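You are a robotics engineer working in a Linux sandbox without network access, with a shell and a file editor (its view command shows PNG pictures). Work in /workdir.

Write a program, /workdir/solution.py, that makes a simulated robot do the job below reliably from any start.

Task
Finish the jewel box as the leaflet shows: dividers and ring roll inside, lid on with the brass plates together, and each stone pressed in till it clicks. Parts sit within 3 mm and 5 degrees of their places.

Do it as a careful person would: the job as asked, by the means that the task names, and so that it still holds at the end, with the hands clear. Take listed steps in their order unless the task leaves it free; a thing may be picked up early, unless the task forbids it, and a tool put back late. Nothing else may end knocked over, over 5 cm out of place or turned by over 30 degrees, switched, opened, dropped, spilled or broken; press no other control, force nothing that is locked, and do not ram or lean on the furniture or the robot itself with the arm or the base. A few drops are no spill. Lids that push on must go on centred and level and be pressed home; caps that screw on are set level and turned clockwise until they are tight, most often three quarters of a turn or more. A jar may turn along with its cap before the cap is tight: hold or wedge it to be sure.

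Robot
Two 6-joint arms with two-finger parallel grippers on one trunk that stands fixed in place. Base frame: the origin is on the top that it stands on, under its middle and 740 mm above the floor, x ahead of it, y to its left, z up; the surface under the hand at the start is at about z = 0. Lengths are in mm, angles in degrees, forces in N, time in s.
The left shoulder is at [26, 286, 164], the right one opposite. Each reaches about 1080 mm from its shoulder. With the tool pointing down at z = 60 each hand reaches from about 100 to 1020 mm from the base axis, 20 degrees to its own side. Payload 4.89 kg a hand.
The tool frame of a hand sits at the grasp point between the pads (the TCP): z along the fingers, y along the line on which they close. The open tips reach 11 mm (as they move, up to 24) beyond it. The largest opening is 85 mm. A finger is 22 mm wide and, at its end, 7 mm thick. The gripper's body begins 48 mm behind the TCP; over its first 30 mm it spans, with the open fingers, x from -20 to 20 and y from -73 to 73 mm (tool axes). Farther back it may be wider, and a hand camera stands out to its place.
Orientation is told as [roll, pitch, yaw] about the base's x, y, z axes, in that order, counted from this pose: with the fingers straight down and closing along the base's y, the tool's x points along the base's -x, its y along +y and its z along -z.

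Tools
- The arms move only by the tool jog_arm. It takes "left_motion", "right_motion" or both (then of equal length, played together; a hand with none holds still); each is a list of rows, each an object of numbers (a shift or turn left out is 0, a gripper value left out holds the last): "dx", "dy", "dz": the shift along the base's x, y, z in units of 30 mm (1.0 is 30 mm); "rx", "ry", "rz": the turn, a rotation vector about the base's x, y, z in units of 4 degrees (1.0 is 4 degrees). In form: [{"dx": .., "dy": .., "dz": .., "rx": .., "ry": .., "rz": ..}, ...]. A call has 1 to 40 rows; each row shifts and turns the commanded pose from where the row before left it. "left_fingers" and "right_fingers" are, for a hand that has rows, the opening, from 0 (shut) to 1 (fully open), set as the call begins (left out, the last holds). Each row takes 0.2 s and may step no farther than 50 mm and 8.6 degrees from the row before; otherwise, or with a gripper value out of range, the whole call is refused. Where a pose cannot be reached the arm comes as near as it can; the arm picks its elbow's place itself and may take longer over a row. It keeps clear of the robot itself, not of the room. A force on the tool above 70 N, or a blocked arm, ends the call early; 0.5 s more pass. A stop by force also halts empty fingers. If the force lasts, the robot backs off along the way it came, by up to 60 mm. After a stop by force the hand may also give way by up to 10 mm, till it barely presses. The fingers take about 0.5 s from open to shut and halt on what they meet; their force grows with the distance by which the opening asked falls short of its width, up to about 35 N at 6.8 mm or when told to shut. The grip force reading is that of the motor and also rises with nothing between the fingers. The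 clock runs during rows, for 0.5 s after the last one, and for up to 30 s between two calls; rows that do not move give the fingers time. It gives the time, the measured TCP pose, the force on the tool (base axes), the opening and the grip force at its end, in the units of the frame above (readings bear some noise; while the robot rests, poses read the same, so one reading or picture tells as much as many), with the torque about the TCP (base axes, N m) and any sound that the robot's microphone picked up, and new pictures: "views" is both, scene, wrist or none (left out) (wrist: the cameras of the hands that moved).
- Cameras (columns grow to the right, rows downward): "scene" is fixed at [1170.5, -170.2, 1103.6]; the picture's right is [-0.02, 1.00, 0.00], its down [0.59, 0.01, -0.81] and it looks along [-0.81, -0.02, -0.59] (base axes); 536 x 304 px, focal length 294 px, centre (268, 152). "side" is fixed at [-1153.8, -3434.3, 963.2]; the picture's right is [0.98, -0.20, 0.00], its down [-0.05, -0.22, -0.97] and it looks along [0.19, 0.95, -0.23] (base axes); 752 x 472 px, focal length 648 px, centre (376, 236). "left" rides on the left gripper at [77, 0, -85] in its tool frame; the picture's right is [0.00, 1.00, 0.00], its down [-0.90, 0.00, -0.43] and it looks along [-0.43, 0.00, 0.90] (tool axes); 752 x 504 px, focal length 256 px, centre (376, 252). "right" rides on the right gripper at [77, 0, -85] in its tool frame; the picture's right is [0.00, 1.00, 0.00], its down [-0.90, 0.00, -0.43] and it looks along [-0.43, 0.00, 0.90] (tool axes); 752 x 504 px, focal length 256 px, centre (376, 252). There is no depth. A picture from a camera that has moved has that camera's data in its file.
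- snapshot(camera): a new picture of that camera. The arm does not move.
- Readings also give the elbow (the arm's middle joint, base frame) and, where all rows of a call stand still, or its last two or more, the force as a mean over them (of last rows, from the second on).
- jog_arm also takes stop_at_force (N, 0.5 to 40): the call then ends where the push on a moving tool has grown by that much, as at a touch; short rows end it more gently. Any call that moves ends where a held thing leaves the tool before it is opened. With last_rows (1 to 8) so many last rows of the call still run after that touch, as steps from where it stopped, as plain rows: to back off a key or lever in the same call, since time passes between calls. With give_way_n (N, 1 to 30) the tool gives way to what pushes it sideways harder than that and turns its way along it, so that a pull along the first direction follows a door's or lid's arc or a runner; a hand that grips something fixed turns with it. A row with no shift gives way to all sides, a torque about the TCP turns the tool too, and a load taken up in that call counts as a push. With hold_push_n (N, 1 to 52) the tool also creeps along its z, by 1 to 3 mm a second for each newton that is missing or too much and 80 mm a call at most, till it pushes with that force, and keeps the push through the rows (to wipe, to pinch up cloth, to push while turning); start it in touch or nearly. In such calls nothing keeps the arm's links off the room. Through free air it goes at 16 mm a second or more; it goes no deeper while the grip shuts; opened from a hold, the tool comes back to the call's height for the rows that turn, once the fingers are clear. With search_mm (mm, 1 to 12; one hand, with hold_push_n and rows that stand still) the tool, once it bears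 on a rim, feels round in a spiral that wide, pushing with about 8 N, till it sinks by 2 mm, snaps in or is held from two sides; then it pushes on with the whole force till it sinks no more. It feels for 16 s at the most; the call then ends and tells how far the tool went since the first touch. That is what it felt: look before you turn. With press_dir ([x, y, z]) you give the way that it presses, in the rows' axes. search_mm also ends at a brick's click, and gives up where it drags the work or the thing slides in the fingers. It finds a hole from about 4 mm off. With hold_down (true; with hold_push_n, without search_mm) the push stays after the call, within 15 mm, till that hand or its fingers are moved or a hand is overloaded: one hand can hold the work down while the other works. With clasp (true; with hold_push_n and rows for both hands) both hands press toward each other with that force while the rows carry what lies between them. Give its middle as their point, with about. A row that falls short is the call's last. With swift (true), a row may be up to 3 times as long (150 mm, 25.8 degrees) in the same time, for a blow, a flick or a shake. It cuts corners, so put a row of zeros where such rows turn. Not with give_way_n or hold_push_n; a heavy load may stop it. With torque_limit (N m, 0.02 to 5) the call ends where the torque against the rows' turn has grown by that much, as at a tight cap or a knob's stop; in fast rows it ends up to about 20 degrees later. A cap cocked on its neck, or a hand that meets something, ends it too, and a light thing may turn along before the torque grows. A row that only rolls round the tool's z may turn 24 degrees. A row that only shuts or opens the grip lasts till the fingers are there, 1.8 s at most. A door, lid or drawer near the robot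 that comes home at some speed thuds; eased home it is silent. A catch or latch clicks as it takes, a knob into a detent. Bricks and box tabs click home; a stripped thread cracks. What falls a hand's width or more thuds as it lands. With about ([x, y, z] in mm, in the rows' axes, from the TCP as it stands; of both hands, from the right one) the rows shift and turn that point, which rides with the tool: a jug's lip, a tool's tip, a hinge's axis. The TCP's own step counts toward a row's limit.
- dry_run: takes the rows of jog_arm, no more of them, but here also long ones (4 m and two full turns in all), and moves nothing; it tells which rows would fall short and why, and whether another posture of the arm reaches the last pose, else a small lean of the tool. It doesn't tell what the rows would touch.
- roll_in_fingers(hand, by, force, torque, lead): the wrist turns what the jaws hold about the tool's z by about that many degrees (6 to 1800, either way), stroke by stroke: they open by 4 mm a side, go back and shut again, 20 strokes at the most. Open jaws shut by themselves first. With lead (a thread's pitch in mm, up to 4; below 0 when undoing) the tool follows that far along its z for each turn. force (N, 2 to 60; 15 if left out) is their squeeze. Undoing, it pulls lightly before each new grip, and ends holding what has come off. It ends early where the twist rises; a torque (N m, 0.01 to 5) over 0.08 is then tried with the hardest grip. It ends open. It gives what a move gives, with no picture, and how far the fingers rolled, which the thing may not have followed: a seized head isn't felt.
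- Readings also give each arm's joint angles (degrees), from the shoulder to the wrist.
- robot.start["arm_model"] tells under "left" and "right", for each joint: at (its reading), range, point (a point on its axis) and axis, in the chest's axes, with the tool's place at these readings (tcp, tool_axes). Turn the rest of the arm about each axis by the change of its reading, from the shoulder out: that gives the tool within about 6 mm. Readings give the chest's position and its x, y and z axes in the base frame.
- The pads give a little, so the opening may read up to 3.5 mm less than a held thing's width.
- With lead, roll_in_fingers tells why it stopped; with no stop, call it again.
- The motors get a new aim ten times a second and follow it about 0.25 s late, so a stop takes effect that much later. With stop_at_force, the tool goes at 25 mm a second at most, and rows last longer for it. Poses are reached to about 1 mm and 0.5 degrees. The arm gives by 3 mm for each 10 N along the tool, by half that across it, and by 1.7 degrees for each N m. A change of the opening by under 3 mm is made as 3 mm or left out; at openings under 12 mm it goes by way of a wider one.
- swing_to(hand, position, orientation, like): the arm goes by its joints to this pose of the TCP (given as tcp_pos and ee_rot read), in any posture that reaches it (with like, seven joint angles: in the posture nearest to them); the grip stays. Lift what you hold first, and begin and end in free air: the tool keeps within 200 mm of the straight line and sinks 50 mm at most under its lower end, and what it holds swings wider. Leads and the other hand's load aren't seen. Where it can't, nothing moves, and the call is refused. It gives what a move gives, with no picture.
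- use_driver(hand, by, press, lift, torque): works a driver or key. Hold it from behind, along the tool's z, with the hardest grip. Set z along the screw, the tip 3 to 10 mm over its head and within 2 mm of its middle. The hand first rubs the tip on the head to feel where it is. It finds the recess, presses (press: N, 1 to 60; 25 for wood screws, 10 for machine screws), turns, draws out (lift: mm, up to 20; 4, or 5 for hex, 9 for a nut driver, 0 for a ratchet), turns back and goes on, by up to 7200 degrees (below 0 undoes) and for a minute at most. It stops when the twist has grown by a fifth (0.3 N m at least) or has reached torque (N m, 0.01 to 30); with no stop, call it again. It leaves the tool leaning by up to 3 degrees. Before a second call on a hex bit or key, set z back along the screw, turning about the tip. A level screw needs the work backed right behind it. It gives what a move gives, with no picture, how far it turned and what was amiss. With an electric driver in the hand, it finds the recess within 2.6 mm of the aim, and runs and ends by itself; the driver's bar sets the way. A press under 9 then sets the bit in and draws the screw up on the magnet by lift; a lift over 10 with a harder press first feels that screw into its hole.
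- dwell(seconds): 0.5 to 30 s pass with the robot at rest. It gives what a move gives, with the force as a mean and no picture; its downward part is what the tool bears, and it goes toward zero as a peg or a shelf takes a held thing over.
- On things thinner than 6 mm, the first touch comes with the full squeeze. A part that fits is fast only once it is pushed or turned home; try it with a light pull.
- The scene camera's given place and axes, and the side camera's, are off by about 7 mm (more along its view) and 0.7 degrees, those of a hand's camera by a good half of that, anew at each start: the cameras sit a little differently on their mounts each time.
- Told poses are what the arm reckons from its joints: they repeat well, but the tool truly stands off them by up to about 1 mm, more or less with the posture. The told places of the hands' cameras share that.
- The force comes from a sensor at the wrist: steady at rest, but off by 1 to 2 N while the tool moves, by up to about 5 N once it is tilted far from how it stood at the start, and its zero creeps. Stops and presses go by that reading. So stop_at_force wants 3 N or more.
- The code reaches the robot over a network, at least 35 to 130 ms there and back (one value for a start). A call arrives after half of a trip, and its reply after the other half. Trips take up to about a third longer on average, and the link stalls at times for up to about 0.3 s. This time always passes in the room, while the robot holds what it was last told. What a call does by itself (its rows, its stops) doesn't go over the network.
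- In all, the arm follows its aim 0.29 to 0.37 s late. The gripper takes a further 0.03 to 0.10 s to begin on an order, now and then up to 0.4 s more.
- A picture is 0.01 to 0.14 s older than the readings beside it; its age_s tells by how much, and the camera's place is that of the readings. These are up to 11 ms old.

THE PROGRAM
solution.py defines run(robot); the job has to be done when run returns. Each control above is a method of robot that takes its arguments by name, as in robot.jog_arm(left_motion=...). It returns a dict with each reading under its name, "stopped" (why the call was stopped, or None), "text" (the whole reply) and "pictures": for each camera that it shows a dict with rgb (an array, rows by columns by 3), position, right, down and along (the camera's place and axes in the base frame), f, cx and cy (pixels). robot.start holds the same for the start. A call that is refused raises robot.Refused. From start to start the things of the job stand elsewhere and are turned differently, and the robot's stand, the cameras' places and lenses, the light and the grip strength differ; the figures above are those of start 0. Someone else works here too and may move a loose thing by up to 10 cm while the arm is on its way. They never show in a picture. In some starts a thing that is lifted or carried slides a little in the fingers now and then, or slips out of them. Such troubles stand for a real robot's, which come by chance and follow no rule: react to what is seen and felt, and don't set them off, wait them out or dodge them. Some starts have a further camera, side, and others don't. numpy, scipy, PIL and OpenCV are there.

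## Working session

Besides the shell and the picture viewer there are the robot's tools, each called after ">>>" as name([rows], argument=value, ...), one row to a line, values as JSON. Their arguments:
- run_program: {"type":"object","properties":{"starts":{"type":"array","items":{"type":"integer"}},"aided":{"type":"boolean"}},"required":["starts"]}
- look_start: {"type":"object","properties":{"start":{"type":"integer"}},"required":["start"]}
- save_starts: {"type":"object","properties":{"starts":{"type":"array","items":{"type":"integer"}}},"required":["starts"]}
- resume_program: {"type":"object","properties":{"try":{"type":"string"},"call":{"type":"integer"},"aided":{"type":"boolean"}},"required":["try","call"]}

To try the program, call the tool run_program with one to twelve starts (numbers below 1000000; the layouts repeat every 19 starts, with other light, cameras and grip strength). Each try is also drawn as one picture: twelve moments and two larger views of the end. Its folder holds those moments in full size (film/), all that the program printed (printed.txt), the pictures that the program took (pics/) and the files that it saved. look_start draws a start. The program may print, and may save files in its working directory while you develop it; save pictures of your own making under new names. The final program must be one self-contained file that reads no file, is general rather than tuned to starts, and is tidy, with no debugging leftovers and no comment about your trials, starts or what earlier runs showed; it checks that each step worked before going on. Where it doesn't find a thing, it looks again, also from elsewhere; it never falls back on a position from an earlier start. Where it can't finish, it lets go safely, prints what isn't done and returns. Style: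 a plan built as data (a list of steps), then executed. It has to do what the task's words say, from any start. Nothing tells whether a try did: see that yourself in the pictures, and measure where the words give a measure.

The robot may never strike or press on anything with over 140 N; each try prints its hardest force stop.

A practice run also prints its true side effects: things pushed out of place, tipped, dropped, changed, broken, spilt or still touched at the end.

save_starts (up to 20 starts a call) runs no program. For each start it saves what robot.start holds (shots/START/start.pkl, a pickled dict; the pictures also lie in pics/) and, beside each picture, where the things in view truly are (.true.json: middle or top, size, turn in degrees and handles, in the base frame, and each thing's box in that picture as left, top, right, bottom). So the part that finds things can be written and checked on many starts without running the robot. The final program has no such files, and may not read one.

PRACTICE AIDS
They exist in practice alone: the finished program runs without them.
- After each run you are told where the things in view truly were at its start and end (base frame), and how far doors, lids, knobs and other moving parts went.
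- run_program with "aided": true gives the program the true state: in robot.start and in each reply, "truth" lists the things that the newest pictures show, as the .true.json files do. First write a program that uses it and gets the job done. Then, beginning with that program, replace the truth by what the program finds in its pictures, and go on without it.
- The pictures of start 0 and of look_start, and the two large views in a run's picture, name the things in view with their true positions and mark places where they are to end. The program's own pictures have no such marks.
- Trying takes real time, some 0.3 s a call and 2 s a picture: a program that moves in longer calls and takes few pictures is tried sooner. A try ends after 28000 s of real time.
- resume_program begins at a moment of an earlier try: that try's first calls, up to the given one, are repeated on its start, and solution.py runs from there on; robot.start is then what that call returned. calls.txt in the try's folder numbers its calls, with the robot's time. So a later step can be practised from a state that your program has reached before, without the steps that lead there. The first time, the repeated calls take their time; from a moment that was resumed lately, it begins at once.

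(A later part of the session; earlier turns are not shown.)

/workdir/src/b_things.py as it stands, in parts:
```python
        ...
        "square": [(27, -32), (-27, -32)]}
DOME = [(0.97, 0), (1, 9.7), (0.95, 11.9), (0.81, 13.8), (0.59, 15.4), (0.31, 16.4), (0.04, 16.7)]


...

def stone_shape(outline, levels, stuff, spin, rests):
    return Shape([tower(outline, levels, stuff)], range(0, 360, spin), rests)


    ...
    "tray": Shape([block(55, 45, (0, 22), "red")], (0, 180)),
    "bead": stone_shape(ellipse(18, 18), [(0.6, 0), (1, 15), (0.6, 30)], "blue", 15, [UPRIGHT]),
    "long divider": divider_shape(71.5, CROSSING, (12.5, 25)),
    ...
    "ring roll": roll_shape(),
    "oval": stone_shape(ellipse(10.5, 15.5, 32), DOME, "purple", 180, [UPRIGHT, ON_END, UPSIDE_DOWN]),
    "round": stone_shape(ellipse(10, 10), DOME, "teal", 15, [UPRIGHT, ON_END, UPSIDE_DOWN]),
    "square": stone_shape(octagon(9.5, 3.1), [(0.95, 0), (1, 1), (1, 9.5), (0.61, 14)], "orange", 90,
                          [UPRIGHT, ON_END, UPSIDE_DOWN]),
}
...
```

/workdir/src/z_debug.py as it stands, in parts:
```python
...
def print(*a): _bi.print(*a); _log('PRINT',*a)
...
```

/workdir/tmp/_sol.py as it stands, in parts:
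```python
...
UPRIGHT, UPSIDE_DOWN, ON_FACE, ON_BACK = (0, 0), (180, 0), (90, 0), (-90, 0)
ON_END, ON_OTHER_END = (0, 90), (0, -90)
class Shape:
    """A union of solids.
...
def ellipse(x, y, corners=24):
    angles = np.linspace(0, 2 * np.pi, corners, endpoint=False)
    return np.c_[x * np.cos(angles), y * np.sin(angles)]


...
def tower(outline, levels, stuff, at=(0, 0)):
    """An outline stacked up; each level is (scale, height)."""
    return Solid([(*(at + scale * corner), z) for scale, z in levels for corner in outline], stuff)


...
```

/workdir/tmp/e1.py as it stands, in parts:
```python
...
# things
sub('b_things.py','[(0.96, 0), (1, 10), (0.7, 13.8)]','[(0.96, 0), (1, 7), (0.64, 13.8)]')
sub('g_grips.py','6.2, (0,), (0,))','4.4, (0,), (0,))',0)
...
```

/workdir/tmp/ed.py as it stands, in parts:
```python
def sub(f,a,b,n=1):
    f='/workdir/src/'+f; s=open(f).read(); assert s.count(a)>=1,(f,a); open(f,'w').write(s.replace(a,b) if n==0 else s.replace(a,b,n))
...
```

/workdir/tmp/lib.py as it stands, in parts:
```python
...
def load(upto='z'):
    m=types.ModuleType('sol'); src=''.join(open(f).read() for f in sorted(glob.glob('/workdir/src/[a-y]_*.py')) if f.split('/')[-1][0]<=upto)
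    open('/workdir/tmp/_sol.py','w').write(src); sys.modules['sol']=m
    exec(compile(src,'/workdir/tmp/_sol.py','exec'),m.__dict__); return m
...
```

```bash
cd /workdir; cat src/e_scene.py src/z_debug.py; cat tmp/ed.py tmp/lib.py tmp/sum.sh tmp/lg.sh tmp/chk.py
```

```text
# ---------------------------------------------------------------- what lies where

class Thing:
    """A thing on the table.  Its pose is None while unknown; one that rides on a base moves with it."""

    def __init__(self, kind):
        self.kind, self.name, self.shape = kind, kind + " stone" * (kind in CUPS), SHAPES[kind]
        self.base = self.own_pose = self.last_pose = None
        self.level = None if kind in HOLDS else 0     # what it stands on, unless that may be anything
        self.missing = False                          # lost, and not yet looked for

    @property
    def pose(self):
        if self.base is None:
            return self.own_pose
        return None if self.base.pose is None else self.base.pose @ self.own_pose

    @pose.setter
    def pose(self, pose):
        self.own_pose = pose if self.base is None else inv(self.base.pose) @ pose

    @property
    def body(self):
        return self.shape, self.pose

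    @property
    def centre(self):
        return apply(self.pose, self.shape.centre)

    @property
    def root(self):
        return self if self.base is None else self.base.root

    def ground(self, others):
        return Terrain(others) if self.level is None else Terrain([], self.level)

    def ride_on(self, base):
        pose, self.base = self.pose, base
        self.pose = pose

    @property
    def last_seen(self):
        return apply(self.last_pose, self.shape.centre)

    def lose(self):
        if self.pose is not None:
            self.last_pose, self.missing = self.pose, True
        self.base = self.own_pose = None


class Terrain:
    """The height of whatever stands on each spot of the table."""

    ORIGIN, SIZE = np.array([-200, -750]), (1500, 1100)

    def __init__(self, bodies, level=0):
        self.height = np.full(self.SIZE, level, np.float32)
        self.widened = {0: self.height}
        for shape, pose in bodies:
            for solid in shape.solids:
                self._add(apply(pose, solid.points), solid.planes[:, :3] @ pose[:3, :3].T)

    def _add(self, points, normals):
        corners = points[:, :2] - self.ORIGIN
        low = np.clip(np.floor(corners.min(0)), 0, self.SIZE[::-1]).astype(int)
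        high = np.clip(np.ceil(corners.max(0)) + 1, 0, self.SIZE[::-1]).astype(int)
        patch = self.height[low[1]:high[1], low[0]:high[0]]
        if not patch.size:
            return
        top = np.zeros(patch.shape, np.float32)
        cv2.fillConvexPoly(top, cv2.convexHull(np.rint(corners - low).astype(np.int32)),
                           float(points[:, 2].max()))
        x, y = (np.arange(a, b) + origin for a, b, origin in zip(low, high, self.ORIGIN))
        for normal in normals[normals[:, 2] > 0.1]:
            plane = (points @ normal).max() - normal[0] * x - normal[1] * y[:, None]
            top = np.minimum(top, plane / normal[2] + 0.5)
        np.maximum(patch, top, out=patch)

    def under(self, points, margin=0):
        """The greatest height within `margin` of each point; the least, if that is negative."""
        step = 1 + abs(margin) // 6
        if margin not in self.widened:
            coarse = cv2.dilate(self.height, np.ones((step, step)))[::step, ::step]
            disc = cv2.getStructuringElement(cv2.MORPH_ELLIPSE, (2 * (abs(margin) // step) + 1,) * 2)
            self.widened[margin] = (cv2.dilate if margin > 0 else cv2.erode)(coarse, disc)
        column, row = (((points[..., k] - self.ORIGIN[k]) / step + 0.5).astype(int) for k in (0, 1))
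        heights = self.widened[margin]
        return heights.ravel()[np.ravel_multi_index((row, column), heights.shape, "clip")]

    def gap(self, points, margin=0):
        """How far the lowest of each set of points stays above what is under it."""
        return (points[..., 2] - self.under(points, margin)).min(-1)


def resting(shape, rest, yaw, spot):
    """The pose of a shape that lies in this way with its middle over a spot of a level surface."""
    pose = turn(z=yaw) @ turn(*rest) @ shift(*-shape.centre)
    return shift(spot[0], spot[1], spot[2] - apply(pose, shape.points)[:, 2].min()) @ pose


def yaws_of(shape, rest, step):
    """The turns about the vertical that make a difference to a shape lying in this way."""
    return range(0, 360 // len(shape.spins) if rest in (UPRIGHT, UPSIDE_DOWN) else 360, step)


def mismatch(shape, pose, target):
    """The distance and the angle between two poses of a shape, its symmetry allowed for."""
    angle = min(norm(turn_of(pose @ turn(z=spin) @ inv(target))) for spin in shape.spins)
    if len(shape.spins) > 4:
        angle = tilt_of(inv(target) @ pose)
    return norm(apply(pose, shape.centre) - apply(target, shape.centre)), angle


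class Scene:
    """All things, and the ways to find them in views."""

    def __init__(self, things):
        self.things = things
        self.mirages = []      # kinds and places at which a closer look showed nothing

    def riders(self, thing):
        return [other for other in self.things if other.root is thing and other is not thing]

    def doubt(self, thing):
        """Gives up a thing's place, and distrusts that place from now on."""
        if thing.pose is not None:
            self.mirages.append((thing.kind, thing.centre))
        thing.lose()

    def bodies(self, *left_out):
        return [thing.body for thing in self.things
                if thing.pose is not None and thing not in left_out]

    def spots(self, thing, evidence, terrain, near, reach):
        """Places on top of the terrain where the views show the thing's colours."""
        shape = thing.shape
        low, high = WORKTOP if near is None else np.clip(near[:2] + [[-reach], [reach]], *WORKTOP)
        ground = np.dstack(np.meshgrid(np.arange(low[0], high[0], 3), np.arange(low[1], high[1], 3), [0]))
        width, spots = np.sort(shape.size)[1], []
        for margin in (0, 12):
            ground[..., 2] = terrain.under(ground, margin)
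            likely = np.maximum(evidence.at(ground + [0, 0, shape.size.min() * 0.6]), 0)
            likely = cv2.GaussianBlur(likely, (0, 0), width / 12 + 0.5)
            for _ in range(int(6 + shape.radius / 10)):
                row, column = np.unravel_index(likely.argmax(), likely.shape)
                spot = ground[row, column].copy()
                if likely[row, column] > 0.12 and all(norm(spot - other) > 5 for other in spots):
                    spots.append(spot)
                cv2.circle(likely, (int(column), int(row)), int(2 + width / 14), 0, -1)
        return spots

    def find(self, thing, views, near=None, reach=170):
        """Searches the views for a thing, roughly; tells whether it is there."""
        shape, others = thing.shape, self.bodies(thing)
        evidence, trials = Evidence(shape, views, others), []
        for spot in self.spots(thing, evidence, thing.ground(others), near, reach):
            doubted = any(kind == thing.kind and norm(place - spot) < 30 for kind, place in self.mirages)
            for rest in shape.rests:
                worth = (1 if rest == UPRIGHT else 0.9) * (0.3 if doubted else 1)
                poses = np.array([resting(shape, rest, yaw, spot) for yaw in yaws_of(shape, rest, 15)])
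                score = worth * evidence.rate(poses)[0]
                trials += [(score[k], worth, poses[k]) for k in np.argsort(-score)[:2]]
        trials.sort(key=lambda trial: -trial[0])
        best, stray = (0, None), 3 + shape.radius / 7
        for _, worth, pose in trials[:5]:
            pose, score = evidence.climb(pose, (stray, stray, 0, 0, 0, 10), 8)
            best = max(best, (worth * score, pose), key=lambda trial: trial[0])
        pose = best[1]
        if pose is None:
            return False
        score, seen, whole = (value[0] for value in evidence.rate(pose[None]))
        if seen < 0.4 * whole or score < 0.3 * seen:
            return False
        if thing.level is not None and thing.last_pose is not None:    # shoved, but not turned about
            if abs(wrapped(yaw_of(pose) - yaw_of(thing.last_pose))) > 90:
                pose = nudged(pose, [0, 0, 0, 0, 0, 180], shape.centre)
        thing.pose, thing.missing = pose, False
        return True

    def settle(self, thing, views):
        """Fits a roughly known thing in every way it may lie and keeps the best.

        Gives how well that fits (0 to 1) and its lead over any other way of lying.
        """
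        shape, others = thing.shape, self.bodies(thing)
        evidence, terrain, trials = Evidence(shape, views, others), thing.ground(others), []
        middle, singly = thing.centre, [Evidence(shape, [view], others) for view in views]

        def marks(pose):
            """Agreeing pixels, all pixels and edge support; each view may be a little off by itself."""
            for view, single in zip(views, singly):
                own = fit([(shape, pose)], [view], others, SLIGHT, (2.5, 1.5))[0]
                yield *single.agreement(own), edge_support(shape, own, [view], others)[0]

        for rest in shape.rests:
            level = min(terrain.under(middle), middle[2])
            poses = np.array([resting(shape, rest, yaw, (*middle[:2], level))
                              for yaw in yaws_of(shape, rest, 10)])
            pose = poses[evidence.rate(poses)[0].argmax()]
            pose, _ = evidence.climb(pose, (3, 3, 0, 0, 0, 5), 4)
            starts = [pose]
            if len(shape.spins) == 1 or rest not in (UPRIGHT, UPSIDE_DOWN):
                starts.append(nudged(pose, [0, 0, 0, 0, 0, 180], shape.centre))
            for pose in starts:
                ways = [(LEVEL, pose)]
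                if np.ptp(terrain.under(apply(pose, shape.skin[0]), 3)) > 2:
                    ways.append((FREE, evidence.climb(pose, (3, 3, 2 + shape.radius / 8, 12, 12, 5), 8)[0]))
                for play, pose in ways:
                    pose = fit([(shape, pose)], views, others, play)[0]
                    skin = apply(pose, shape.skin[0])
                    afloat = max(terrain.gap(skin, 2), -terrain.gap(skin, -3), 1) - 1
                    colour, area, support = np.sum(list(marks(pose)), 0)
                    merit = colour + 3 * support - (0.02 * (play is FREE) + 0.06 * afloat) * area
                    trials.append((merit, colour, area, play, pose))
        trials.sort(key=lambda trial: -trial[0])
        merit, colour, area, play, pose = trials[0]
        thing.pose = fit([(shape, pose)], views, others, play, (2.5, 1.5, 1.5))[0]
        rivals = [trial[0] for trial in trials if mismatch(shape, trial[-1], pose)[1] > 40]
        return colour / max(area, 1), merit - max(rivals, default=-np.inf)

    def refind(self, thing, view):
        self.doubt(thing)
        self.find(thing, [view], thing.last_seen)

    def follow(self, thing, view):
        """Checks a thing against a new view, and searches for it if its place is bare."""
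        if not view.inside(view.project(thing.centre), 10) or thing.kind == "leaflet":
            return
        evidence = Evidence(thing.shape, [view], self.bodies(thing, *self.riders(thing)), lenient=True)
        score, seen, whole = (value[0] for value in evidence.rate(thing.pose[None]))
        if seen > 0.6 * whole and score < 0:
            self.refind(thing, view)


# ======== dev harness (never in the final file)
import pickle as _pk, time as _tm, traceback as _tb, builtins as _bi
_KIND={'jewel box':'box','jewel box lid':'lid','divider rack':'rack','stone board':'board','oval stone':'oval','round stone':'round','square stone':'square','ring roll':'ring roll','short divider':'short divider','long divider':'long divider'}
_PROFILE=False; _LOG=[None]; _REC=[]; _ST={'t':0,'n':0,'pic':0,'truth':[],'job':None}; _SNAP=[]
np.set_printoptions(suppress=True)
def _log(*a): _bi.print(f"[{_ST['n']} p{_ST['pic']} t{_ST['t']:.0f}]",*a,file=_LOG[0],flush=True)
def print(*a): _bi.print(*a); _log('PRINT',*a)
def _err(th,pose=None):
    pose=th.pose if pose is None else pose
    if pose is None: return 'None'
    c=apply(pose,th.shape.centre); ts=[t for t in _ST['truth'] if _KIND.get(t['name'])==th.kind]
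    s=f"{c.round(1).tolist()} y{yaw_of(pose):.1f} T{tilt_of(pose):.1f}"
    if not ts: return s
    t=min(ts,key=lambda t:norm(c-t['centre'])); y=min((wrapped(yaw_of(pose)+sp-t['yaw']) for sp in th.shape.spins),key=abs)
    return s+f" ERR {(c-t['centre']).round(1).tolist()} y{y:.1f} trueT{t['tilt']}"
def _state(job): return dict(things=[(t.kind,None if t.own_pose is None else t.own_pose.copy(),None if t.base is None else job.scene.things.index(t.base)) for t in job.scene.things],lens={a.side:a.lens.copy() for a in job.arms},side=job.arm.side,load=job.scene.things.index(job.arm.load) if job.arm.load else None,hold=job.arm.hold,opening=job.arm.opening)
class _Proxy:
    def __init__(s,r): s._r=r; s.start=r.start; s.Refused=r.Refused
    def __getattr__(s,name):
        def call(**kw):
            try: rep=getattr(s._r,name)(**kw)
            except s.Refused as e:
                _REC.append((name,kw,str(e))); _log('REFUSED',name,e); raise
            _ST['n']+=1; _ST['t']=rep.get('t',_ST['t']); rec=dict(rep)
            if rep.get('pictures'):
                _ST['pic']+=1; _ST['truth']=rep.get('truth',[]); rec['state']=_state(_ST['job']); rec['no']=_ST['pic']
                rec['pictures']={k:dict(p,rgb=cv2.imencode('.png',p['rgb'])[1]) for k,p in rep['pictures'].items()}
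            _REC.append((name,kw,rec))
            if name=='jog_arm' and (rep['stopped'] or 'stop_at_force' in kw or 'hold_push_n' in kw or rep.get('heard')):
                h='left' if 'left_motion' in kw else 'right'
                _log('   jog',{k:v for k,v in kw.items() if 'motion' not in k},rep[h+'_tcp_pos'],'F',rep[h+'_wrist_force'],'w',rep[h+'_width'],(rep['stopped'] or '').replace('the force on the tool changed by as much as was asked; the commanded pose now li','TOUCH|').split('|')[0][:200],rep.get(f'the {h} tool went since the first touch',''),rep.get('heard',''))
            if name=='dry_run' and 'short' in rep['text']: _log('   dry',rep['text'][:170])
            return rep
        return call
def _wrap(cls,name,fmt):
    if not hasattr(cls,name): return
    f=getattr(cls,name)
    def g(s,*a,**k):
        r=f(s,*a,**k); m=fmt(s,r,*a)
        if m: _log(name,m)
        return r
    setattr(cls,name,g)
_wrap(Scene,'find',lambda s,r,t,v,*a:f"{t.kind} v{len(v)} {r} {_err(t)}" if len(v)<3 or not r else None)
_wrap(Scene,'settle',lambda s,r,t,v,*a:f"{t.kind} v{len(v)} {np.round(r,2)} {_err(t)}")
_wrap(Station,'refit',lambda s,r,t,v,*a:f"{t.kind} {np.round(r,2)} {_err(t)}")
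_wrap(Station,'find_in_rack',lambda s,r,t,v:f"{t.kind} v{len(v)} {r} {_err(t)}")
_wrap(Station,'calibrate',lambda s,r,*a:f"{s.arm.side} {s.arm.lens.round(2)} {_err(s.thing('box'))}")
_wrap(Job,'choose_move',lambda s,r,p,*a:f"{p.kind} {s.arm.side} cost {r[0].cost:.0f} final {r[0].final} open {r[0].opening} tooltilt {180-tilt_of(p.pose@r[0].grip.tool):.0f}")
_wrap(Job,'sits',lambda s,r,st,p:f"{p.kind} {r} {np.round(mismatch(p.shape,p.pose,s.seat_of(st)),1) if p.pose is not None and s.thing(st.base).pose is not None else None}")
_wrap(Job,'perform',lambda s,r,st:f"{st.kind} {r} ==========")
_wrap(Job,'set_down',lambda s,r:f"tooltilt {180-tilt_of(s.arm.pose):.0f}")
_wrap(Job,'click_in',lambda s,r,p:f"{s.arm.clicked}")
_DROP={}
_lu=Job.line_up
def _drop(s,step,tool_at):
    if _DROP.get(step.kind):
        h,tw=_DROP[step.kind].pop(0); p=s.arm.load; sp=free_spots(p,s.arms,s.terrain())[0]
        t=s.travel(*[shift(sp[0],sp[1],h)@turn(z=y)@turn(*tw)@DOWN for y in (0,60,-60,120,-120,180)]); _log('SABOTAGE',p.kind)
        s.arm.release(s.arm.opening+30); p.lose(); raise Trouble('dropped on purpose')
    return _lu(s,step,tool_at)
Job.line_up=_drop
def _hold(s,r,v,*a):
    p=s.arm.load; c=p.shape.centre; m,slid=s.debug; old=s.arm.hold
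    return f"{p.kind} {m:.2f} {'SLID' if r else ''} d {(apply(slid,c)-apply(old,c))[0]:.1f} {turn_of(slid@inv(old))[2]:.1f} w{s.arm.opening} held: {_err(p,v.tool@s.arm.hold)}"
_wrap(Job,'has_slid',_hold)
_init=Job.__init__
def _i(s,*a): _ST['job']=s; _init(s,*a)
Job.__init__=_i
_run=run
def run(robot):
    _LOG[0]=open('log.txt','w'); t0=_tm.process_time(); t1=_tm.time()
    import cProfile,pstats; pr=cProfile.Profile(_tm.process_time)
    try: pr.runcall(_run,_Proxy(robot)) if _PROFILE else _run(_Proxy(robot))
    except BaseException:
        _log(_tb.format_exc()); _bi.print(_tb.format_exc()[-500:])
    if _PROFILE: pstats.Stats(pr,stream=open('prof.txt','w')).sort_stats('cumtime').print_stats(60)
    _log('END cpu',round(_tm.process_time()-t0),'wall',round(_tm.time()-t1))
    _pk.dump(({k:v for k,v in robot.start.items() if k!='pictures'},_REC),open('rec.pkl','wb'))
def sub(f,a,b,n=1):
    f='/workdir/src/'+f; s=open(f).read(); assert s.count(a)>=1,(f,a); open(f,'w').write(s.replace(a,b) if n==0 else s.replace(a,b,n))
def cut(f,a,b,new):
    f='/workdir/src/'+f; s=open(f).read(); i=s.index(a); j=s.index(b,i) if b else len(s); open(f,'w').write(s[:i]+new+s[j:])
import sys,glob,pickle,types,time
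import numpy as np, cv2
from dev import T,shots,save,grid
def load(upto='z'):
    m=types.ModuleType('sol'); src=''.join(open(f).read() for f in sorted(glob.glob('/workdir/src/[a-y]_*.py')) if f.split('/')[-1][0]<=upto)
    open('/workdir/tmp/_sol.py','w').write(src); sys.modules['sol']=m
    exec(compile(src,'/workdir/tmp/_sol.py','exec'),m.__dict__); return m
KIND={'jewel box':'box','jewel box lid':'lid','divider rack':'rack','stone board':'board','oval stone':'oval','round stone':'round','square stone':'square','leaflet':'leaflet','ring roll':'ring roll','short divider':'short divider','long divider':'long divider'}
PAL=np.array([(200,200,200),(120,120,200),(255,255,255),(40,40,40),(150,90,40),(255,0,90),(255,255,0),(255,200,150),(190,60,255),(0,255,255),(255,130,0),(255,0,0),(0,0,255),(120,200,255)],np.float32)
def classmap(v): 
    s=v.shares; return (s@PAL+(1-s.sum(2))[...,None]*[0,160,0]).clip(0,255).astype(np.uint8)
KIND.update({'scrap tray':'tray','cracked bead':'bead'})
def err(S,kind,pose,truth):
    """(xy error, z error, yaw error, tilt, true tilt) against the nearest true thing of that kind"""
    sh=S.SHAPES[kind]; c=S.apply(pose,sh.centre if kind!='leaflet' else np.array([0,0,132.]))
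    ts=[t for t in truth if KIND.get(t['name'])==kind]
    if not ts: return None
    t=min(ts,key=lambda t:np.linalg.norm(c-t['centre'])); d=c-t['centre']
    y=min((S.wrapped(S.yaw_of(pose)+sp-t['yaw']) for sp in sh.spins),key=abs) if kind not in('round','bead') else 0
    return np.hypot(*d[:2]),d[2],y,S.tilt_of(pose),t['tilt']
def overlay(S,v,bodies,others=(),k=1,crop=None):
    im=cv2.resize(v.rgb,None,fx=k,fy=k,interpolation=cv2.INTER_CUBIC)
    for i,(sh,p) in enumerate(bodies):
        e=S.expected_edges(v,sh,p,list(bodies[:i])+list(bodies[i+1:])+list(others))
        for u in e.pixels: cv2.circle(im,tuple(np.rint((u+.5)*k-.5).astype(int).tolist()),0 if k<3 else 1,(0,255,0),-1)
    if crop:
        u=np.clip(v.project(S.apply(bodies[0][1],bodies[0][0].centre)),crop,v.size-crop).astype(int)
        im=im[(u[1]-crop)*k:(u[1]+crop)*k,(u[0]-crop)*k:(u[0]+crop)*k]
    return im
class Rec:
    """pictures of a dev run: r.view(no) with that time's lens, r.truth[no], r.state[no]"""
    def __init__(s,S,run):
        d=glob.glob(f'/workdir/runs/{run}*')[0] if isinstance(run,str) else glob.glob(f'/workdir/runs/{run[0]:03d}_start{run[1]}')[0]
        s.S=S; s.start,s.rec=pickle.load(open(d+'/rec.pkl','rb')); s.pics={r['no']:r for n,kw,r in s.rec if isinstance(r,dict) and 'no' in r}
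        s.truth={k:r.get('truth',[]) for k,r in s.pics.items()}; s.state={k:r['state'] for k,r in s.pics.items()}
    def view(s,no,lens=None):
        r=s.pics[no]; (side,p),=r['pictures'].items(); p=dict(p,rgb=cv2.imdecode(p['rgb'],1))
        return s.S.View(p,r['state']['lens'][side][:6].copy() if lens is None else lens,r['state']['opening'])
    def scene(s,no):
        st=s.state[no]; th=[s.S.Thing(k) for k,_,_ in st['things']]
        for t,(k,p,b) in zip(th,st['things']): t.own_pose=p; t.base=None if b is None else th[b]
        return s.S.Scene(th)
    def true(s,no,kind):
        S=s.S; out=[]
        for t in s.truth[no]:
            if KIND.get(t['name'])==kind:
                out.append(S.shift(*t['centre'])@S.turn(z=t['yaw'])@S.shift(*-S.SHAPES[kind].centre))
        return out
class Fake:
    class Refused(Exception): pass
    def __init__(s,start): s.start=start
    def dry_run(s,**k): return {'text':''}
def job_at(S,r,no):
    """a Job in the state of picture no (offline, dry_run always agrees)"""
    j=S.Job(Fake(r.start)); st=r.state[no]; j.scene=r.scene(no)
    for t in j.scene.things:
        if t.kind=='lid' and t.base is None and any(o.base is t for o in j.scene.things): t.level=S.LID_FOOT
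    for n,kw,rep in r.rec:
        if rep is r.pics[no]: break
        if isinstance(rep,dict) and 'left_tcp_pos' in rep:
            for a in j.arms: a.read(rep)
    for a in j.arms: a.lens[:]=st['lens'][a.side]; a.calibrated=bool(a.lens.any())
    j.arm=next(a for a in j.arms if a.side==st['side'])
    if st['load'] is not None: j.arm.load=j.scene.things[st['load']]; j.arm.hold=st['hold']
    return j
def insp(S,o):
    """views, scene and part of a recorded inspection"""
    vs=[]
    for pics,st in o['pics']:
        (side,p),=pics.items(); vs.append(S.View(dict(p,rgb=cv2.imdecode(p['rgb'],1)),st['lens'][side].copy(),st['opening']))
    th=[S.Thing(k) for k,_,_ in st['things']]
    for t,(k,p,b) in zip(th,st['things']): t.own_pose=p; t.base=None if b is None else th[b]
    part=min([t for t in th if t.kind==o['kind'] and t.pose is not None],key=lambda t:np.linalg.norm(t.centre-o['c']))
    return vs,S.Scene(th),part
#!/bin/sh
# sum.sh RUN : the notable lines of each start's log
for d in /workdir/runs/$1_start*; do echo "== $d $(grep END $d/log.txt)"; grep -E "PRINT|REFUSED|Traceback|Error|SLID|hold_push|click_in|SABO|set_down|final False|sits.*False" $d/log.txt | sed -e 's/held:.*ERR/E/' -e "s/jog {'hold_push_n.*-1\]}/SEARCH/" | cut -c1-${2:-150} | head -${3:-25}; done
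#!/bin/sh
# lg.sh RUN START FROM TO [width]
awk -v a=$3 -v b=$4 '{n=substr($1,2)+0} n>=a&&n<=b' /workdir/runs/$1_start$2/log.txt | sed -e "s/   jog {'stop_at_force': /feel/" -e "s/   jog {'hold_push_n.*-1\]}/WIGGLE/" -e 's/stopped in row [0-9]* ([a-z]* hand)://' | cut -c1-${5:-160}
"""chk.py RUN : worst offsets from the truth of an aided run;  chk.py - : the same from pasted 'truly, at the end' lines"""
import sys,re,glob,pickle,numpy as np
SEAT={'short divider':([(-22,0)],90,180,21),'long divider':([(0,0)],0,360,21),'ring roll':([(26.5,25)],0,180,20),'jewel box lid':([(0,0)],0,360,58),
'oval stone':([(55,0),(-55,0)],0,180,60),'round stone':([(27,32),(-27,32)],0,1,60),'square stone':([(27,-32),(-27,-32)],0,90,59)}
def off(t,b):
    seats,yaw,sym,z=SEAT[t['name']]; a=np.radians(b['yaw']); d=np.subtract(t['centre'],b['centre'])[:2]; l=np.array([d@[np.cos(a),np.sin(a)],d@[-np.sin(a),np.cos(a)]])
    return min(np.hypot(np.linalg.norm(l-s),t['centre'][2]-z) for s in seats),abs((t['yaw']-b['yaw']-yaw+sym/2)%sym-sym/2)*(sym>1)
def show(tag,res): print(tag,' '.join(f"{k.split()[0] if 'lid' not in k else 'lid'}:"+'/'.join(f"{d:.1f},{a:.0f}"+'!'*int(d>3 or a>5) for d,a in v) for k,v in res.items()))
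def table(tr):
    b=[t for t in tr if t['name']=='jewel box']; res={}
    for t in tr:
        if b and t['name'] in SEAT: res.setdefault(t['name'],[]).append(off(t,b[0]))
    return res
if sys.argv[1]=='-':
    for l in sys.stdin:
        tr=[dict(name=n.strip(),centre=eval(c),yaw=float(y)) for n,c,y in re.findall(r'([a-z ]+) middle (\[.*?\]), turned (\S+)',l)]
        if tr: show(l.split()[0],table(tr))
else:
    for d in sorted(glob.glob(f'/workdir/runs/{sys.argv[1]}_start*')):
        res={}
        for n,kw,r in pickle.load(open(d+'/rec.pkl','rb'))[1]:
            if isinstance(r,dict) and r.get('truth') and 'no' in r: res.update(table(r['truth']))
        show(d[-8:],{k:[x for x in res.get(k,[]) if x[0]<15] for k in SEAT})
```

```bash
cd /workdir/tmp; cat t_insp.py; cat t_oy.py; ls -t | head -40; cat ../runs/017_start14/printed.txt | head -40
```

```text
from lib import *
import sys
S=load(); O=pickle.load(open('insp.pkl','rb')); res={}
for o in O:
    if len(sys.argv)>1 and o['kind'] not in sys.argv[1:]: continue
    vs,sc,part=insp(S,o); q,lead=sc.settle(part,vs); t=o['truth']; tl=S.tilt_of(part.pose); e=np.linalg.norm((part.centre-t['centre'])[:2])
    ok=abs(tl-t['tilt'])<8
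    res.setdefault(o['kind'],[]).append((lead if abs(tl-t['tilt'])<45 else -lead,o['id'],q,e,ok,tl,t['tilt']))
for k,v in res.items():
    v.sort(); print(k,len(v),'median lead',round(np.median([x[0] for x in v])),'xy rms',np.sqrt(np.mean([x[3]**2 for x in v])).round(2))
    print('  low:',' '.join(f'{x[1]}:{x[0]:.0f}' for x in v[:8])); print('  bad:',[(x[1],round(x[5]),x[6]) for x in v if not x[4]]); print('  minq',sorted(round(x[2],2) for x in v)[:5])
import re,glob,numpy as np
R={}
for d in sorted(glob.glob('/workdir/runs/01[5-9]_start*')):
    for l in open(d+'/log.txt'):
        m=re.search(r'(settle oval v\d|refit oval|has_slid oval).* T(\S+) ERR .*\] y(\S+) trueT(\d+)',l)
        if m and int(m.group(4))<3: R.setdefault(m.group(1),[]).append((float(m.group(3))+90)%180-90)
for k,v in R.items(): v=np.array(v); v=v[abs(v)<20]; print(k,len(v),v.mean().round(2),v.std().round(2),np.sort(abs(v))[-4:].round(1))
o1.txt
o2.txt
_sol.py
t_ovfit.py
a.png
t_ov.py
insp.pkl
mk_insp.py
t_oy.py
t_stat.py
chk.py
lg.sh
t_insp.py
t_sq2.py
t_sqfit.py
lib.py
t_sq.py
sum.sh
e1.py
exp_reach.py
t_near.py
t_slides.py
t_hold3.py
t_a.py
t_plan.py
t_yaw.py
t_hold2.py
t_st5.py
t_st4.py
st_square.pkl
st_round.pkl
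st_oval.pkl
t_st3.py
t_bias.py
round.png
oval.png
square.png
t_st2.py
t_st.py
t_hold.py
lid: the lid has slid in the fingers
lid: the lid slipped out of the fingers
oval: the oval stone is out of reach
oval: the oval stone cannot be looked at
oval: the oval stone is out of reach
oval: the oval stone cannot be looked at
oval: the oval stone is out of reach
oval: the oval stone cannot be looked at
oval: the oval stone is out of reach
oval: the oval stone cannot be looked at
oval: the oval stone is out of reach
oval: the oval stone cannot be looked at
oval: the oval stone is out of reach
oval: the oval stone cannot be looked at
oval: the oval stone is out of reach
oval: the oval stone cannot be looked at
oval: the oval stone is out of reach
oval: the oval stone cannot be looked at
oval: the oval stone is out of reach
oval: the oval stone cannot be looked at
oval: the oval stone is out of reach
oval: the oval stone cannot be looked at
square: the square stone slipped out of the fingers
Not done: oval
```

```bash
cd /workdir/tmp; cat > e2.py <<'EOF'
from ed import *
sub('b_things.py','''DOME = [(0.97, 0), (1, 9.7), (0.95, 11.9), (0.81, 13.8), (0.59, 15.4), (0.31, 16.4), (0.04, 16.7)]
''','')
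sub('b_things.py','''def stone_shape(''','''def dome(band, height):
    """The levels of a stone with a straight band under a rounded top."""
    angles = np.radians([0, 18, 36, 54, 72, 88])
    return [(0.95, 0), (1, 1), *zip(np.cos(angles), band + (height - band) * np.sin(angles))]


def stone_shape(''')
sub('b_things.py','''stone_shape(ellipse(10.5, 15.5, 32), DOME, "purple", 180, [UPRIGHT, ON_END, UPSIDE_DOWN]),''','''stone_shape(ellipse(10.8, 15.8, 32), dome(8.8, 16.8), "purple", 180),''')
sub('b_things.py','''stone_shape(ellipse(10, 10), DOME, "teal", 15, [UPRIGHT, ON_END, UPSIDE_DOWN]),''','''stone_shape(ellipse(10.15, 10.15), dome(9.1, 16.4), "teal", 15),''')
sub('b_things.py','''"orange", 90,
                          [UPRIGHT, ON_END, UPSIDE_DOWN]),''','''"orange", 90),''')
sub('b_things.py','''def stone_shape(outline, levels, stuff, spin, rests):
    return Shape([tower(outline, levels, stuff)], range(0, 360, spin), rests)''','''def stone_shape(outline, levels, stuff, spin):
    return Shape([tower(outline, levels, stuff)], range(0, 360, spin), [UPRIGHT, ON_END, UPSIDE_DOWN])''')
sub('b_things.py','''stone_shape(ellipse(18, 18), [(0.6, 0), (1, 15), (0.6, 30)], "blue", 15, [UPRIGHT]),''','''Shape([tower(ellipse(18, 18), [(0.6, 0), (1, 15), (0.6, 30)], "blue")], range(0, 360, 15)),''')
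EOF
export OMP_NUM_THREADS=1; (time python t_insp.py oval round) > o1.txt 2>&1; python e2.py; (time python t_insp.py oval round) > o2.txt 2>&1; cat o1.txt o2.txt
```

```text
oval 65 median lead 420 xy rms 0.82
  low: 17/15/41:-314 17/15/46:-58 17/15/43:43 16/11/33:175 17/14/35:237 15/13/29:259 16/5/29:318 16/10/37:329
  bad: [('17/15/41', 29, 144), ('17/15/46', 31, 144), ('17/14/35', 7, 20)]
  minq [np.float64(0.86), np.float64(0.89), np.float64(0.9), np.float64(0.91), np.float64(0.91)]
round 45 median lead 305 xy rms 0.81
  low: 15/13/42:169 16/3/48:175 15/9/41:198 16/10/44:216 15/1/43:223 17/16/47:232 15/12/41:236 16/2/41:237
  bad: []
  minq [np.float64(0.86), np.float64(0.88), np.float64(0.88), np.float64(0.89), np.float64(0.89)]

real	0m39.751s
user	0m38.556s
sys	0m1.425s
oval 65 median lead 598 xy rms 0.82
  low: 16/10/37:52 17/15/46:103 17/15/43:174 17/15/41:226 16/11/33:233 15/9/36:290 17/15/52:306 16/6/32:385
  bad: [('16/6/32', 10, 0)]
  minq [np.float64(0.84), np.float64(0.89), np.float64(0.89), np.float64(0.89), np.float64(0.91)]
round 45 median lead 289 xy rms 0.87
  low: 15/1/43:132 17/18/48:156 15/9/41:171 15/12/45:178 16/3/48:186 17/16/47:191 16/2/41:199 17/16/51:200
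  bad: []
  minq [np.float64(0.85), np.float64(0.88), np.float64(0.89), np.float64(0.89), np.float64(0.89)]

real	0m43.112s
user	0m42.290s
sys	0m1.180s
```

```bash
cd /workdir/tmp; grep -n -E "PRINT|choose_move|perform|settle oval" ../runs/017_start14/log.txt | cut -c1-150 | head -40; grep -E "dry" ../runs/017_start14/log.txt | sed -e 's/^[^ ]* [^ ]* [^ ]*//' | sed -e 's/[0-9.]\+/N/g' | sort | uniq -c | sort -rn | head
```

```text
14:[30 p9 t56] choose_move short divider left cost 3 final True open 24 tooltilt 0
25:[50 p12 t92] perform short divider True ==========
30:[57 p14 t98] choose_move long divider left cost 19 final True open 24 tooltilt 0
39:[79 p17 t136] perform long divider True ==========
42:[86 p19 t143] choose_move ring roll left cost 10 final True open 54 tooltilt 0
51:[104 p22 t171] perform ring roll True ==========
53:[108 p23 t174] choose_move lid left cost 10 final True open 38 tooltilt 0
57:[120 p25 t196] PRINT lid: the lid has slid in the fingers
61:[129 p26 t209] choose_move lid left cost 2 final True open 38 tooltilt 0
65:[137 p27 t224] PRINT lid: the lid slipped out of the fingers
68:[144 p29 t228] choose_move lid left cost 2 final True open 38 tooltilt 0
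77:[172 p33 t268] perform lid True ==========
78:[175 p34 t271] settle oval v1 [  1.  300.8] [312.7, -82.3, 16.2] y134.5 T177.6 ERR [-1.3, -0.3, 4.2] y0.5 trueT20
79:[178 p35 t274] settle oval v2 [  0.91 237.07] [313.1, -81.5, 13.1] y129.5 T6.6 ERR [-0.9, 0.5, 1.1] y-4.5 trueT20
80:[179 p35 t274] choose_move oval left cost 224 final False open 49 tooltilt 7
86:[195 p37 t300] settle oval v1 [ 1.   62.21] [414.5, -81.8, 8.4] y134.7 T180.0 ERR [-0.5, 1.2, 0.4] y-0.3 trueT0
87:[198 p38 t303] settle oval v2 [  0.95 370.4 ] [414.5, -82.3, 8.4] y132.1 T0.0 ERR [-0.5, 0.7, 0.4] y-2.9 trueT0
88:[199 p38 t303] choose_move oval left cost 10 final True open 40 tooltilt 0
95:[220 p40 t337] perform oval True ==========
96:[223 p41 t341] settle oval v1 [ 1.   21.36] [172.6, -350.0, 8.3] y162.0 T180.0 ERR [-0.4, 1.0, 0.3] y-1.0 trueT0
97:[226 p42 t345] settle oval v2 [  0.98 401.65] [172.6, -350.5, 8.4] y161.1 T0.0 ERR [-0.4, 0.5, 0.4] y-1.9 trueT0
124:[252 p42 t345] PRINT oval: the oval stone is out of reach
126:[267 p46 t388] PRINT oval: the oval stone cannot be looked at
127:[273 p47 t412] settle oval v1 [ 1.   18.84] [172.6, -349.9, 8.3] y161.6 T180.0 ERR [-0.4, 1.1, 0.3] y-1.4 trueT0
128:[276 p48 t416] settle oval v2 [  0.98 354.09] [172.6, -350.7, 8.4] y159.3 T0.0 ERR [-0.4, 0.3, 0.4] y-3.7 trueT0
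155:[302 p48 t416] PRINT oval: the oval stone is out of reach
156:[305 p48 t441] PRINT oval: the oval stone cannot be looked at
157:[310 p49 t461] settle oval v1 [1.   1.45] [172.6, -349.9, 8.3] y161.6 T180.0 ERR [-0.4, 1.1, 0.3] y-1.4 trueT0
158:[313 p50 t465] settle oval v2 [  0.98 395.95] [172.6, -350.6, 8.4] y160.0 T0.0 ERR [-0.4, 0.4, 0.4] y-3.0 trueT0
185:[339 p50 t465] PRINT oval: the oval stone is out of reach
186:[342 p50 t489] PRINT oval: the oval stone cannot be looked at
187:[347 p51 t508] settle oval v1 [1.   3.28] [172.8, -350.0, 8.4] y160.6 T0.0 ERR [-0.2, 1.0, 0.4] y-2.4 trueT0
188:[350 p52 t513] settle oval v2 [  0.97 387.9 ] [172.7, -350.6, 8.4] y159.4 T0.0 ERR [-0.3, 0.4, 0.4] y-3.6 trueT0
215:[376 p52 t513] PRINT oval: the oval stone is out of reach
216:[379 p52 t537] PRINT oval: the oval stone cannot be looked at
217:[384 p53 t556] settle oval v1 [ 1.   17.91] [172.6, -350.1, 8.3] y161.7 T180.0 ERR [-0.4, 0.9, 0.3] y-1.3 trueT0
218:[387 p54 t560] settle oval v2 [  0.98 411.76] [172.5, -350.8, 8.4] y160.6 T0.0 ERR [-0.5, 0.2, 0.4] y-2.4 trueT0
245:[413 p54 t560] PRINT oval: the oval stone is out of reach
246:[416 p54 t584] PRINT oval: the oval stone cannot be looked at
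247:[421 p55 t602] settle oval v1 [1.   6.04] [172.4, -350.1, 8.3] y161.3 T180.0 ERR [-0.6, 0.9, 0.3] y-1.7 trueT0
     83     dry left hand would fall short: row N (row N: the arm would meet the robot's body; short by N mm and N degrees; another posture of the arm reaches the last pose)
     52     dry left hand would fall short: row N, N, N, N, N, N, N, N, N, N (row N: the arm would meet the robot's body; short by N mm and N degrees; another posture of the arm r
     24     dry left hand would fall short: row N, N, N (row N: the arm would meet the other arm; short by N mm and N degrees; another posture of the arm reaches the last pose)
     23     dry left hand would fall short: row N, N, N, N, N, N, N, N, N, N, N (row N: the arm would meet the robot's body; short by N mm and N degrees; another posture of the a
     22     dry left hand would fall short: row N, N, N, N, N, N, N, N, N (row N: the arm would meet the robot's body; short by N mm and N degrees; another posture of the arm reach
     20     dry left hand would fall short: row N, N, N, N (row N: the arm would meet the other arm; short by N mm and N degrees; another posture of the arm reaches the last pose)
      8     dry left hand would fall short: row N, N, N, N, N (row N: the arm would meet the other arm; short by N mm and N degrees; another posture of the arm reaches the last pose)
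      6     dry left hand would fall short: row N, N, N, N, N, N, N, N (row N: the arm would meet the robot's body; short by N mm and N degrees; another posture of the arm reaches 
      6     dry left hand would fall short: row N, N (row N: the arm would meet the robot's body; short by N mm and N degrees; another posture of the arm reaches the last pose)
      5     dry left hand would fall short: row N, N, N, N, N, N (row N: the arm would meet the robot's body; short by N mm and N degrees; another posture of the arm reaches the last
```

```bash
cd /workdir/tmp; cat t_near.py; cat exp_reach.py | head -60; ./lg.sh 017 15 100 400 150 | grep -v dry | sed -n 1,5p
```

```text
from lib import *
S=load()
for s in range(19):
    o=[]
    for t in (T[s] if isinstance(T[s],list) else T[s].values()):
        k=KIND.get(t['name'])
        if k in S.HOLDS or k=='box':
            c=np.array(t['centre'][:2]); dl=np.linalg.norm(c-[60,420]); dr=np.linalg.norm(c-[60,-420]); dm=np.linalg.norm(c)
            if min(dl,dr)<235 or dm<170: o.append(f"{k}({c[0]:.0f},{c[1]:.0f}){'L' if dl<235 else 'R' if dr<235 else 'M'}{min(dl,dr) if min(dl,dr)<235 else dm:.0f}")
    print(s,' '.join(o))
r=Rec(S,(13,1)); print(r.start['arm_model']['right']['range'], r.start['arm_model']['right']['at'])

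import re
def run(robot):
    job=Job(robot); L,R=job.arms; f=open('out.txt','w')
    def probe(arm,centre,phi,z,lean,yaw):
        rs=np.linspace(270,100,35)
        def pose(r,z): return shift(*centre)@turn(z=phi)@shift(r,0,z)@turn(y=lean)@turn(z=yaw)@DOWN
        goal=pose(330,max(z,120)); ok=None
        for extra in (0,360,-360):
            p=between(arm.pose,goal,np.linspace(0,1,30),extra); po=arm.posture(p)
            if abs(po.spin).max()<172 and abs(np.diff(po.spin)).max()<90: ok=p; break
        if ok is None: return '   -'
        path=np.array([*ok[[0,8,15,22,29]],*[pose(r,z) for r in rs]])
        try: t=robot.dry_run(**{arm.side+'_motion':rows_of(path)})['text']
        except robot.Refused as e: return ' ref'
        m=re.search(r'fall short: rows? (\d+)',t)
        if not m: return ' 100'
        k=int(m.group(1))-5; why=re.search(r'\(row \d+: ([^;]*)',t); whys.add(why.group(1) if why else t[:80])
        return f'{rs[k]:4.0f}' if k>=0 else ' pre'
    whys=set()
    job.use(R); R.swing(0); R.set_fingers(40)
    yaws=list(range(-180,180,30))
    print('own: yaw',' '.join(f'{y:4d}' for y in yaws),file=f)
    for z in (15,110):
      for lean in (0,15,30,45):
        print('z',z,'lean',lean,' '.join(probe(R,R.base,10,z,lean,y) for y in yaws),file=f,flush=True)
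    job.use(L); L.set_fingers(40); L.go(shift(400,-100,300)@turn(z=-40)@DOWN)
    for phi in (70,35,0):
      for z,lean in ((15,0),(15,25),(110,0),(200,0)):
        print('other phi',phi,'z',z,'lean',lean,' '.join(probe(L,R.base,phi,z,lean,y) for y in yaws),file=f,flush=True)
    print(whys,file=f)
[100 p23 t167] choose_move ring roll right cost 3 final True open 54 tooltilt 0
[102 p24 t170] find ring roll v1 True [279.3, 277.3, 18.0] y-148.4 T90.0 ERR [-0.7, 8.3, 6.0] y-3.4 trueT0
[102 p24 t170] PRINT ring roll: the ring roll has moved
[105 p25 t173] settle ring roll v1 [  0.83 798.36] [278.9, 269.7, 12.0] y36.1 T0.0 ERR [-1.1, 0.7, -0.0] y1.1 trueT0
[108 p26 t176] settle ring roll v2 [   0.78 1009.41] [280.0, 268.8, 12.0] y35.2 T0.0 ERR [-0.0, -0.2, -0.0] y0.2 trueT0
```

```bash
cd /workdir/tmp; cat > t_roll.py <<'EOF'
import glob,pickle,numpy as np,re
for d in sorted(glob.glob('/workdir/runs/01[3-9]_start*')+glob.glob('/workdir/runs/0[2-9]*_start*')):
    try: rec=pickle.load(open(d+'/rec.pkl','rb'))[1]
    except Exception: continue
    last=None; first=None
    for n,kw,r in rec:
        if isinstance(r,dict) and r.get('truth') and 'no' in r:
            b=[t for t in r['truth'] if t['name']=='jewel box']; t=[t for t in r['truth'] if t['name']=='ring roll']
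            if b and t:
                b,t=b[0],t[0]; a=np.radians(b['yaw']); dd=np.subtract(t['centre'],b['centre'])[:2]; l=np.array([dd@[np.cos(a),np.sin(a)],dd@[-np.sin(a),np.cos(a)]])-[26.5,25]
                if np.hypot(*l)<12 and t['centre'][2]<25:
                    last=(l.round(1).tolist(),round((t['yaw']-b['yaw']+90)%180-90,1)); first=first or last
    s=[l for l in open(d+'/log.txt') if 'sits ring roll' in l or 'has_slid ring' in l]
    print(d[-12:],first,last,' | '.join(re.sub(r'^.*?\] |held:.*ERR','',x.strip()) for x in s)[:170])
EOF
python t_roll.py
```

```text
s/013_start0 ([0.2, -1.5], 0.0) ([1.0, -0.7], 0.0) sits ring roll True [1.7 0.3]
s/013_start1 ([0.6, 0.1], 0.0) ([0.8, 0.6], 0.0) sits ring roll True [1.3 0.5]
s/013_start4 ([-0.2, -0.1], -1.0) ([-0.2, 0.9], 0.0) sits ring roll True [1.4 0.2]
s/013_start9 None None 
s/015_start1 ([0.6, 0.1], 0.0) ([0.6, 0.1], 0.0) has_slid ring roll 0.49  d 0.3 0.0 w36.0  [-0.5, 1.2, 1.0] y0.3 trueT0 | sits ring roll True [1.  0.6]
/015_start12 ([-0.4, -1.0], 0.0) ([-0.8, -0.6], 0.0) has_slid ring roll 0.40  d 0.8 -0.0 w36.0  [-0.5, 1.6, 1.1] y0.2 trueT0 | sits ring roll True [1.5 0.3]
/015_start13 ([0.0, -0.6], -1.0) ([-0.7, -0.2], -1.0) has_slid ring roll 0.38  d -0.1 -0.0 w36.0  [0.8, 0.4, 0.5] y-0.4 trueT0 | sits ring roll True [1.7 0.6]
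s/015_start4 ([0.5, -0.6], 0.0) ([0.5, -0.6], -1.0) has_slid ring roll 0.46  d 0.3 0.0 w35.9  [0.0, -0.0, 0.5] y-0.2 trueT0 | sits ring roll True [1.  0.4]
s/015_start8 ([-0.7, -0.6], 0.0) ([0.0, -0.6], -1.0) has_slid ring roll 0.57  d 0.7 -0.0 w35.9  [-0.3, -0.5, 0.5] y0.1 trueT0 | sits ring roll True [1.6 0.8]
s/015_start9 ([-0.2, 0.4], 0.0) ([-0.3, 1.4], 0.0) has_slid ring roll 0.45  d 0.6 -0.0 w35.9  [0.5, -0.6, 0.3] y0.1 trueT0 | sits ring roll True [1.1 0.2]
/016_start10 ([0.3, 0.1], 0.0) ([0.3, 0.1], 0.0) has_slid ring roll 0.46  d -0.9 0.0 w35.8  [-0.5, -1.0, -0.8] y0.2 trueT0 | sits ring roll True [1.3 0.3]
/016_start11 ([-0.1, 0.7], 0.0) ([0.8, -0.4], 0.0) has_slid ring roll 0.49  d 0.1 0.0 w36.0  [0.7, -0.3, 0.3] y0.5 trueT0 | sits ring roll True [0.9 0.2]
s/016_start2 ([0.1, -0.5], 0.0) ([0.1, -0.5], 0.0) has_slid ring roll 0.18  d 1.0 -0.0 w36.0  [-0.3, -0.5, 7.7] y0.3 trueT0 | sits ring roll True [1.  0.4]
s/016_start3 ([0.3, -0.8], 1.0) ([0.3, -0.8], 2.0) has_slid ring roll 0.34  d 0.0 0.1 w36.0  [0.5, 0.8, -0.0] y1.1 trueT0 | sits ring roll True [1.7 1. ]
s/016_start5 ([0.7, -1.0], -1.0) ([0.3, -0.6], 0.0) has_slid ring roll 0.54  d -0.3 0.0 w35.9  [0.8, 0.0, 0.4] y-0.2 trueT0 | sits ring roll True [0.9 0.6]
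s/016_start6 ([0.3, 0.5], 0.0) ([0.3, 0.5], 0.0) has_slid ring roll 0.49  d -0.2 0.0 w36.0  [-0.8, -0.3, -0.0] y-0.6 trueT0 | sits ring roll True [1.2 0.5]
s/016_start7 ([0.4, 1.2], 1.0) ([-0.7, 0.3], 0.0) has_slid ring roll 0.51  d -0.1 0.1 w35.9  [0.1, -0.1, 0.4] y0.1 trueT0 | sits ring roll True [1.3 0.5]
s/017_start0 ([-0.9, -1.3], 1.0) ([-0.3, -2.6], 0.0) has_slid ring roll 0.40  d -0.0 0.0 w35.8  [-0.4, 0.5, -0.6] y0.2 trueT0 | sits ring roll True [1.6 0.4]
/017_start13 ([-1.1, 0.3], 0.0) ([-0.7, -0.6], 0.0) has_slid ring roll 0.37  d -0.1 -0.0 w36.0  [-0.0, 0.8, 0.4] y-0.2 trueT0 | sits ring roll True [1.8 0.4]
/017_start14 ([-1.2, 0.4], -1.0) ([-0.5, -1.0], -1.0) has_slid ring roll 0.47  d -0.4 -0.0 w36.1  [-0.6, 1.5, 0.3] y0.1 trueT0 | sits ring roll True [1.3 0.8]
/017_start15 ([0.2, 1.7], -1.0) ([0.2, 1.7], -1.0) has_slid ring roll 0.40  d 0.4 0.0 w35.9  [-0.3, 0.3, 1.0] y-0.4 trueT0 | sits ring roll True [1.5 1. ]
/017_start16 ([-1.8, 1.3], 0.0) ([-1.8, 0.3], 0.0) has_slid ring roll 0.35  d 1.0 0.0 w36.0  [0.1, 0.1, 0.1] y-0.5 trueT0 | sits ring roll True [2.3 0.6]
/017_start17 ([0.9, 0.0], 0.0) ([2.0, 0.2], 0.0) has_slid ring roll 0.53  d -0.5 0.0 w36.0  [0.5, -0.3, -0.4] y-0.3 trueT1 | sits ring roll True [1.4 0.5]
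/017_start18 ([1.0, 1.5], 1.0) ([0.5, 1.0], 0.0) has_slid ring roll 0.50  d -0.2 0.0 w36.0  [0.2, -0.0, 0.4] y0.3 trueT0 | sits ring roll True [1.5 0.5]
```

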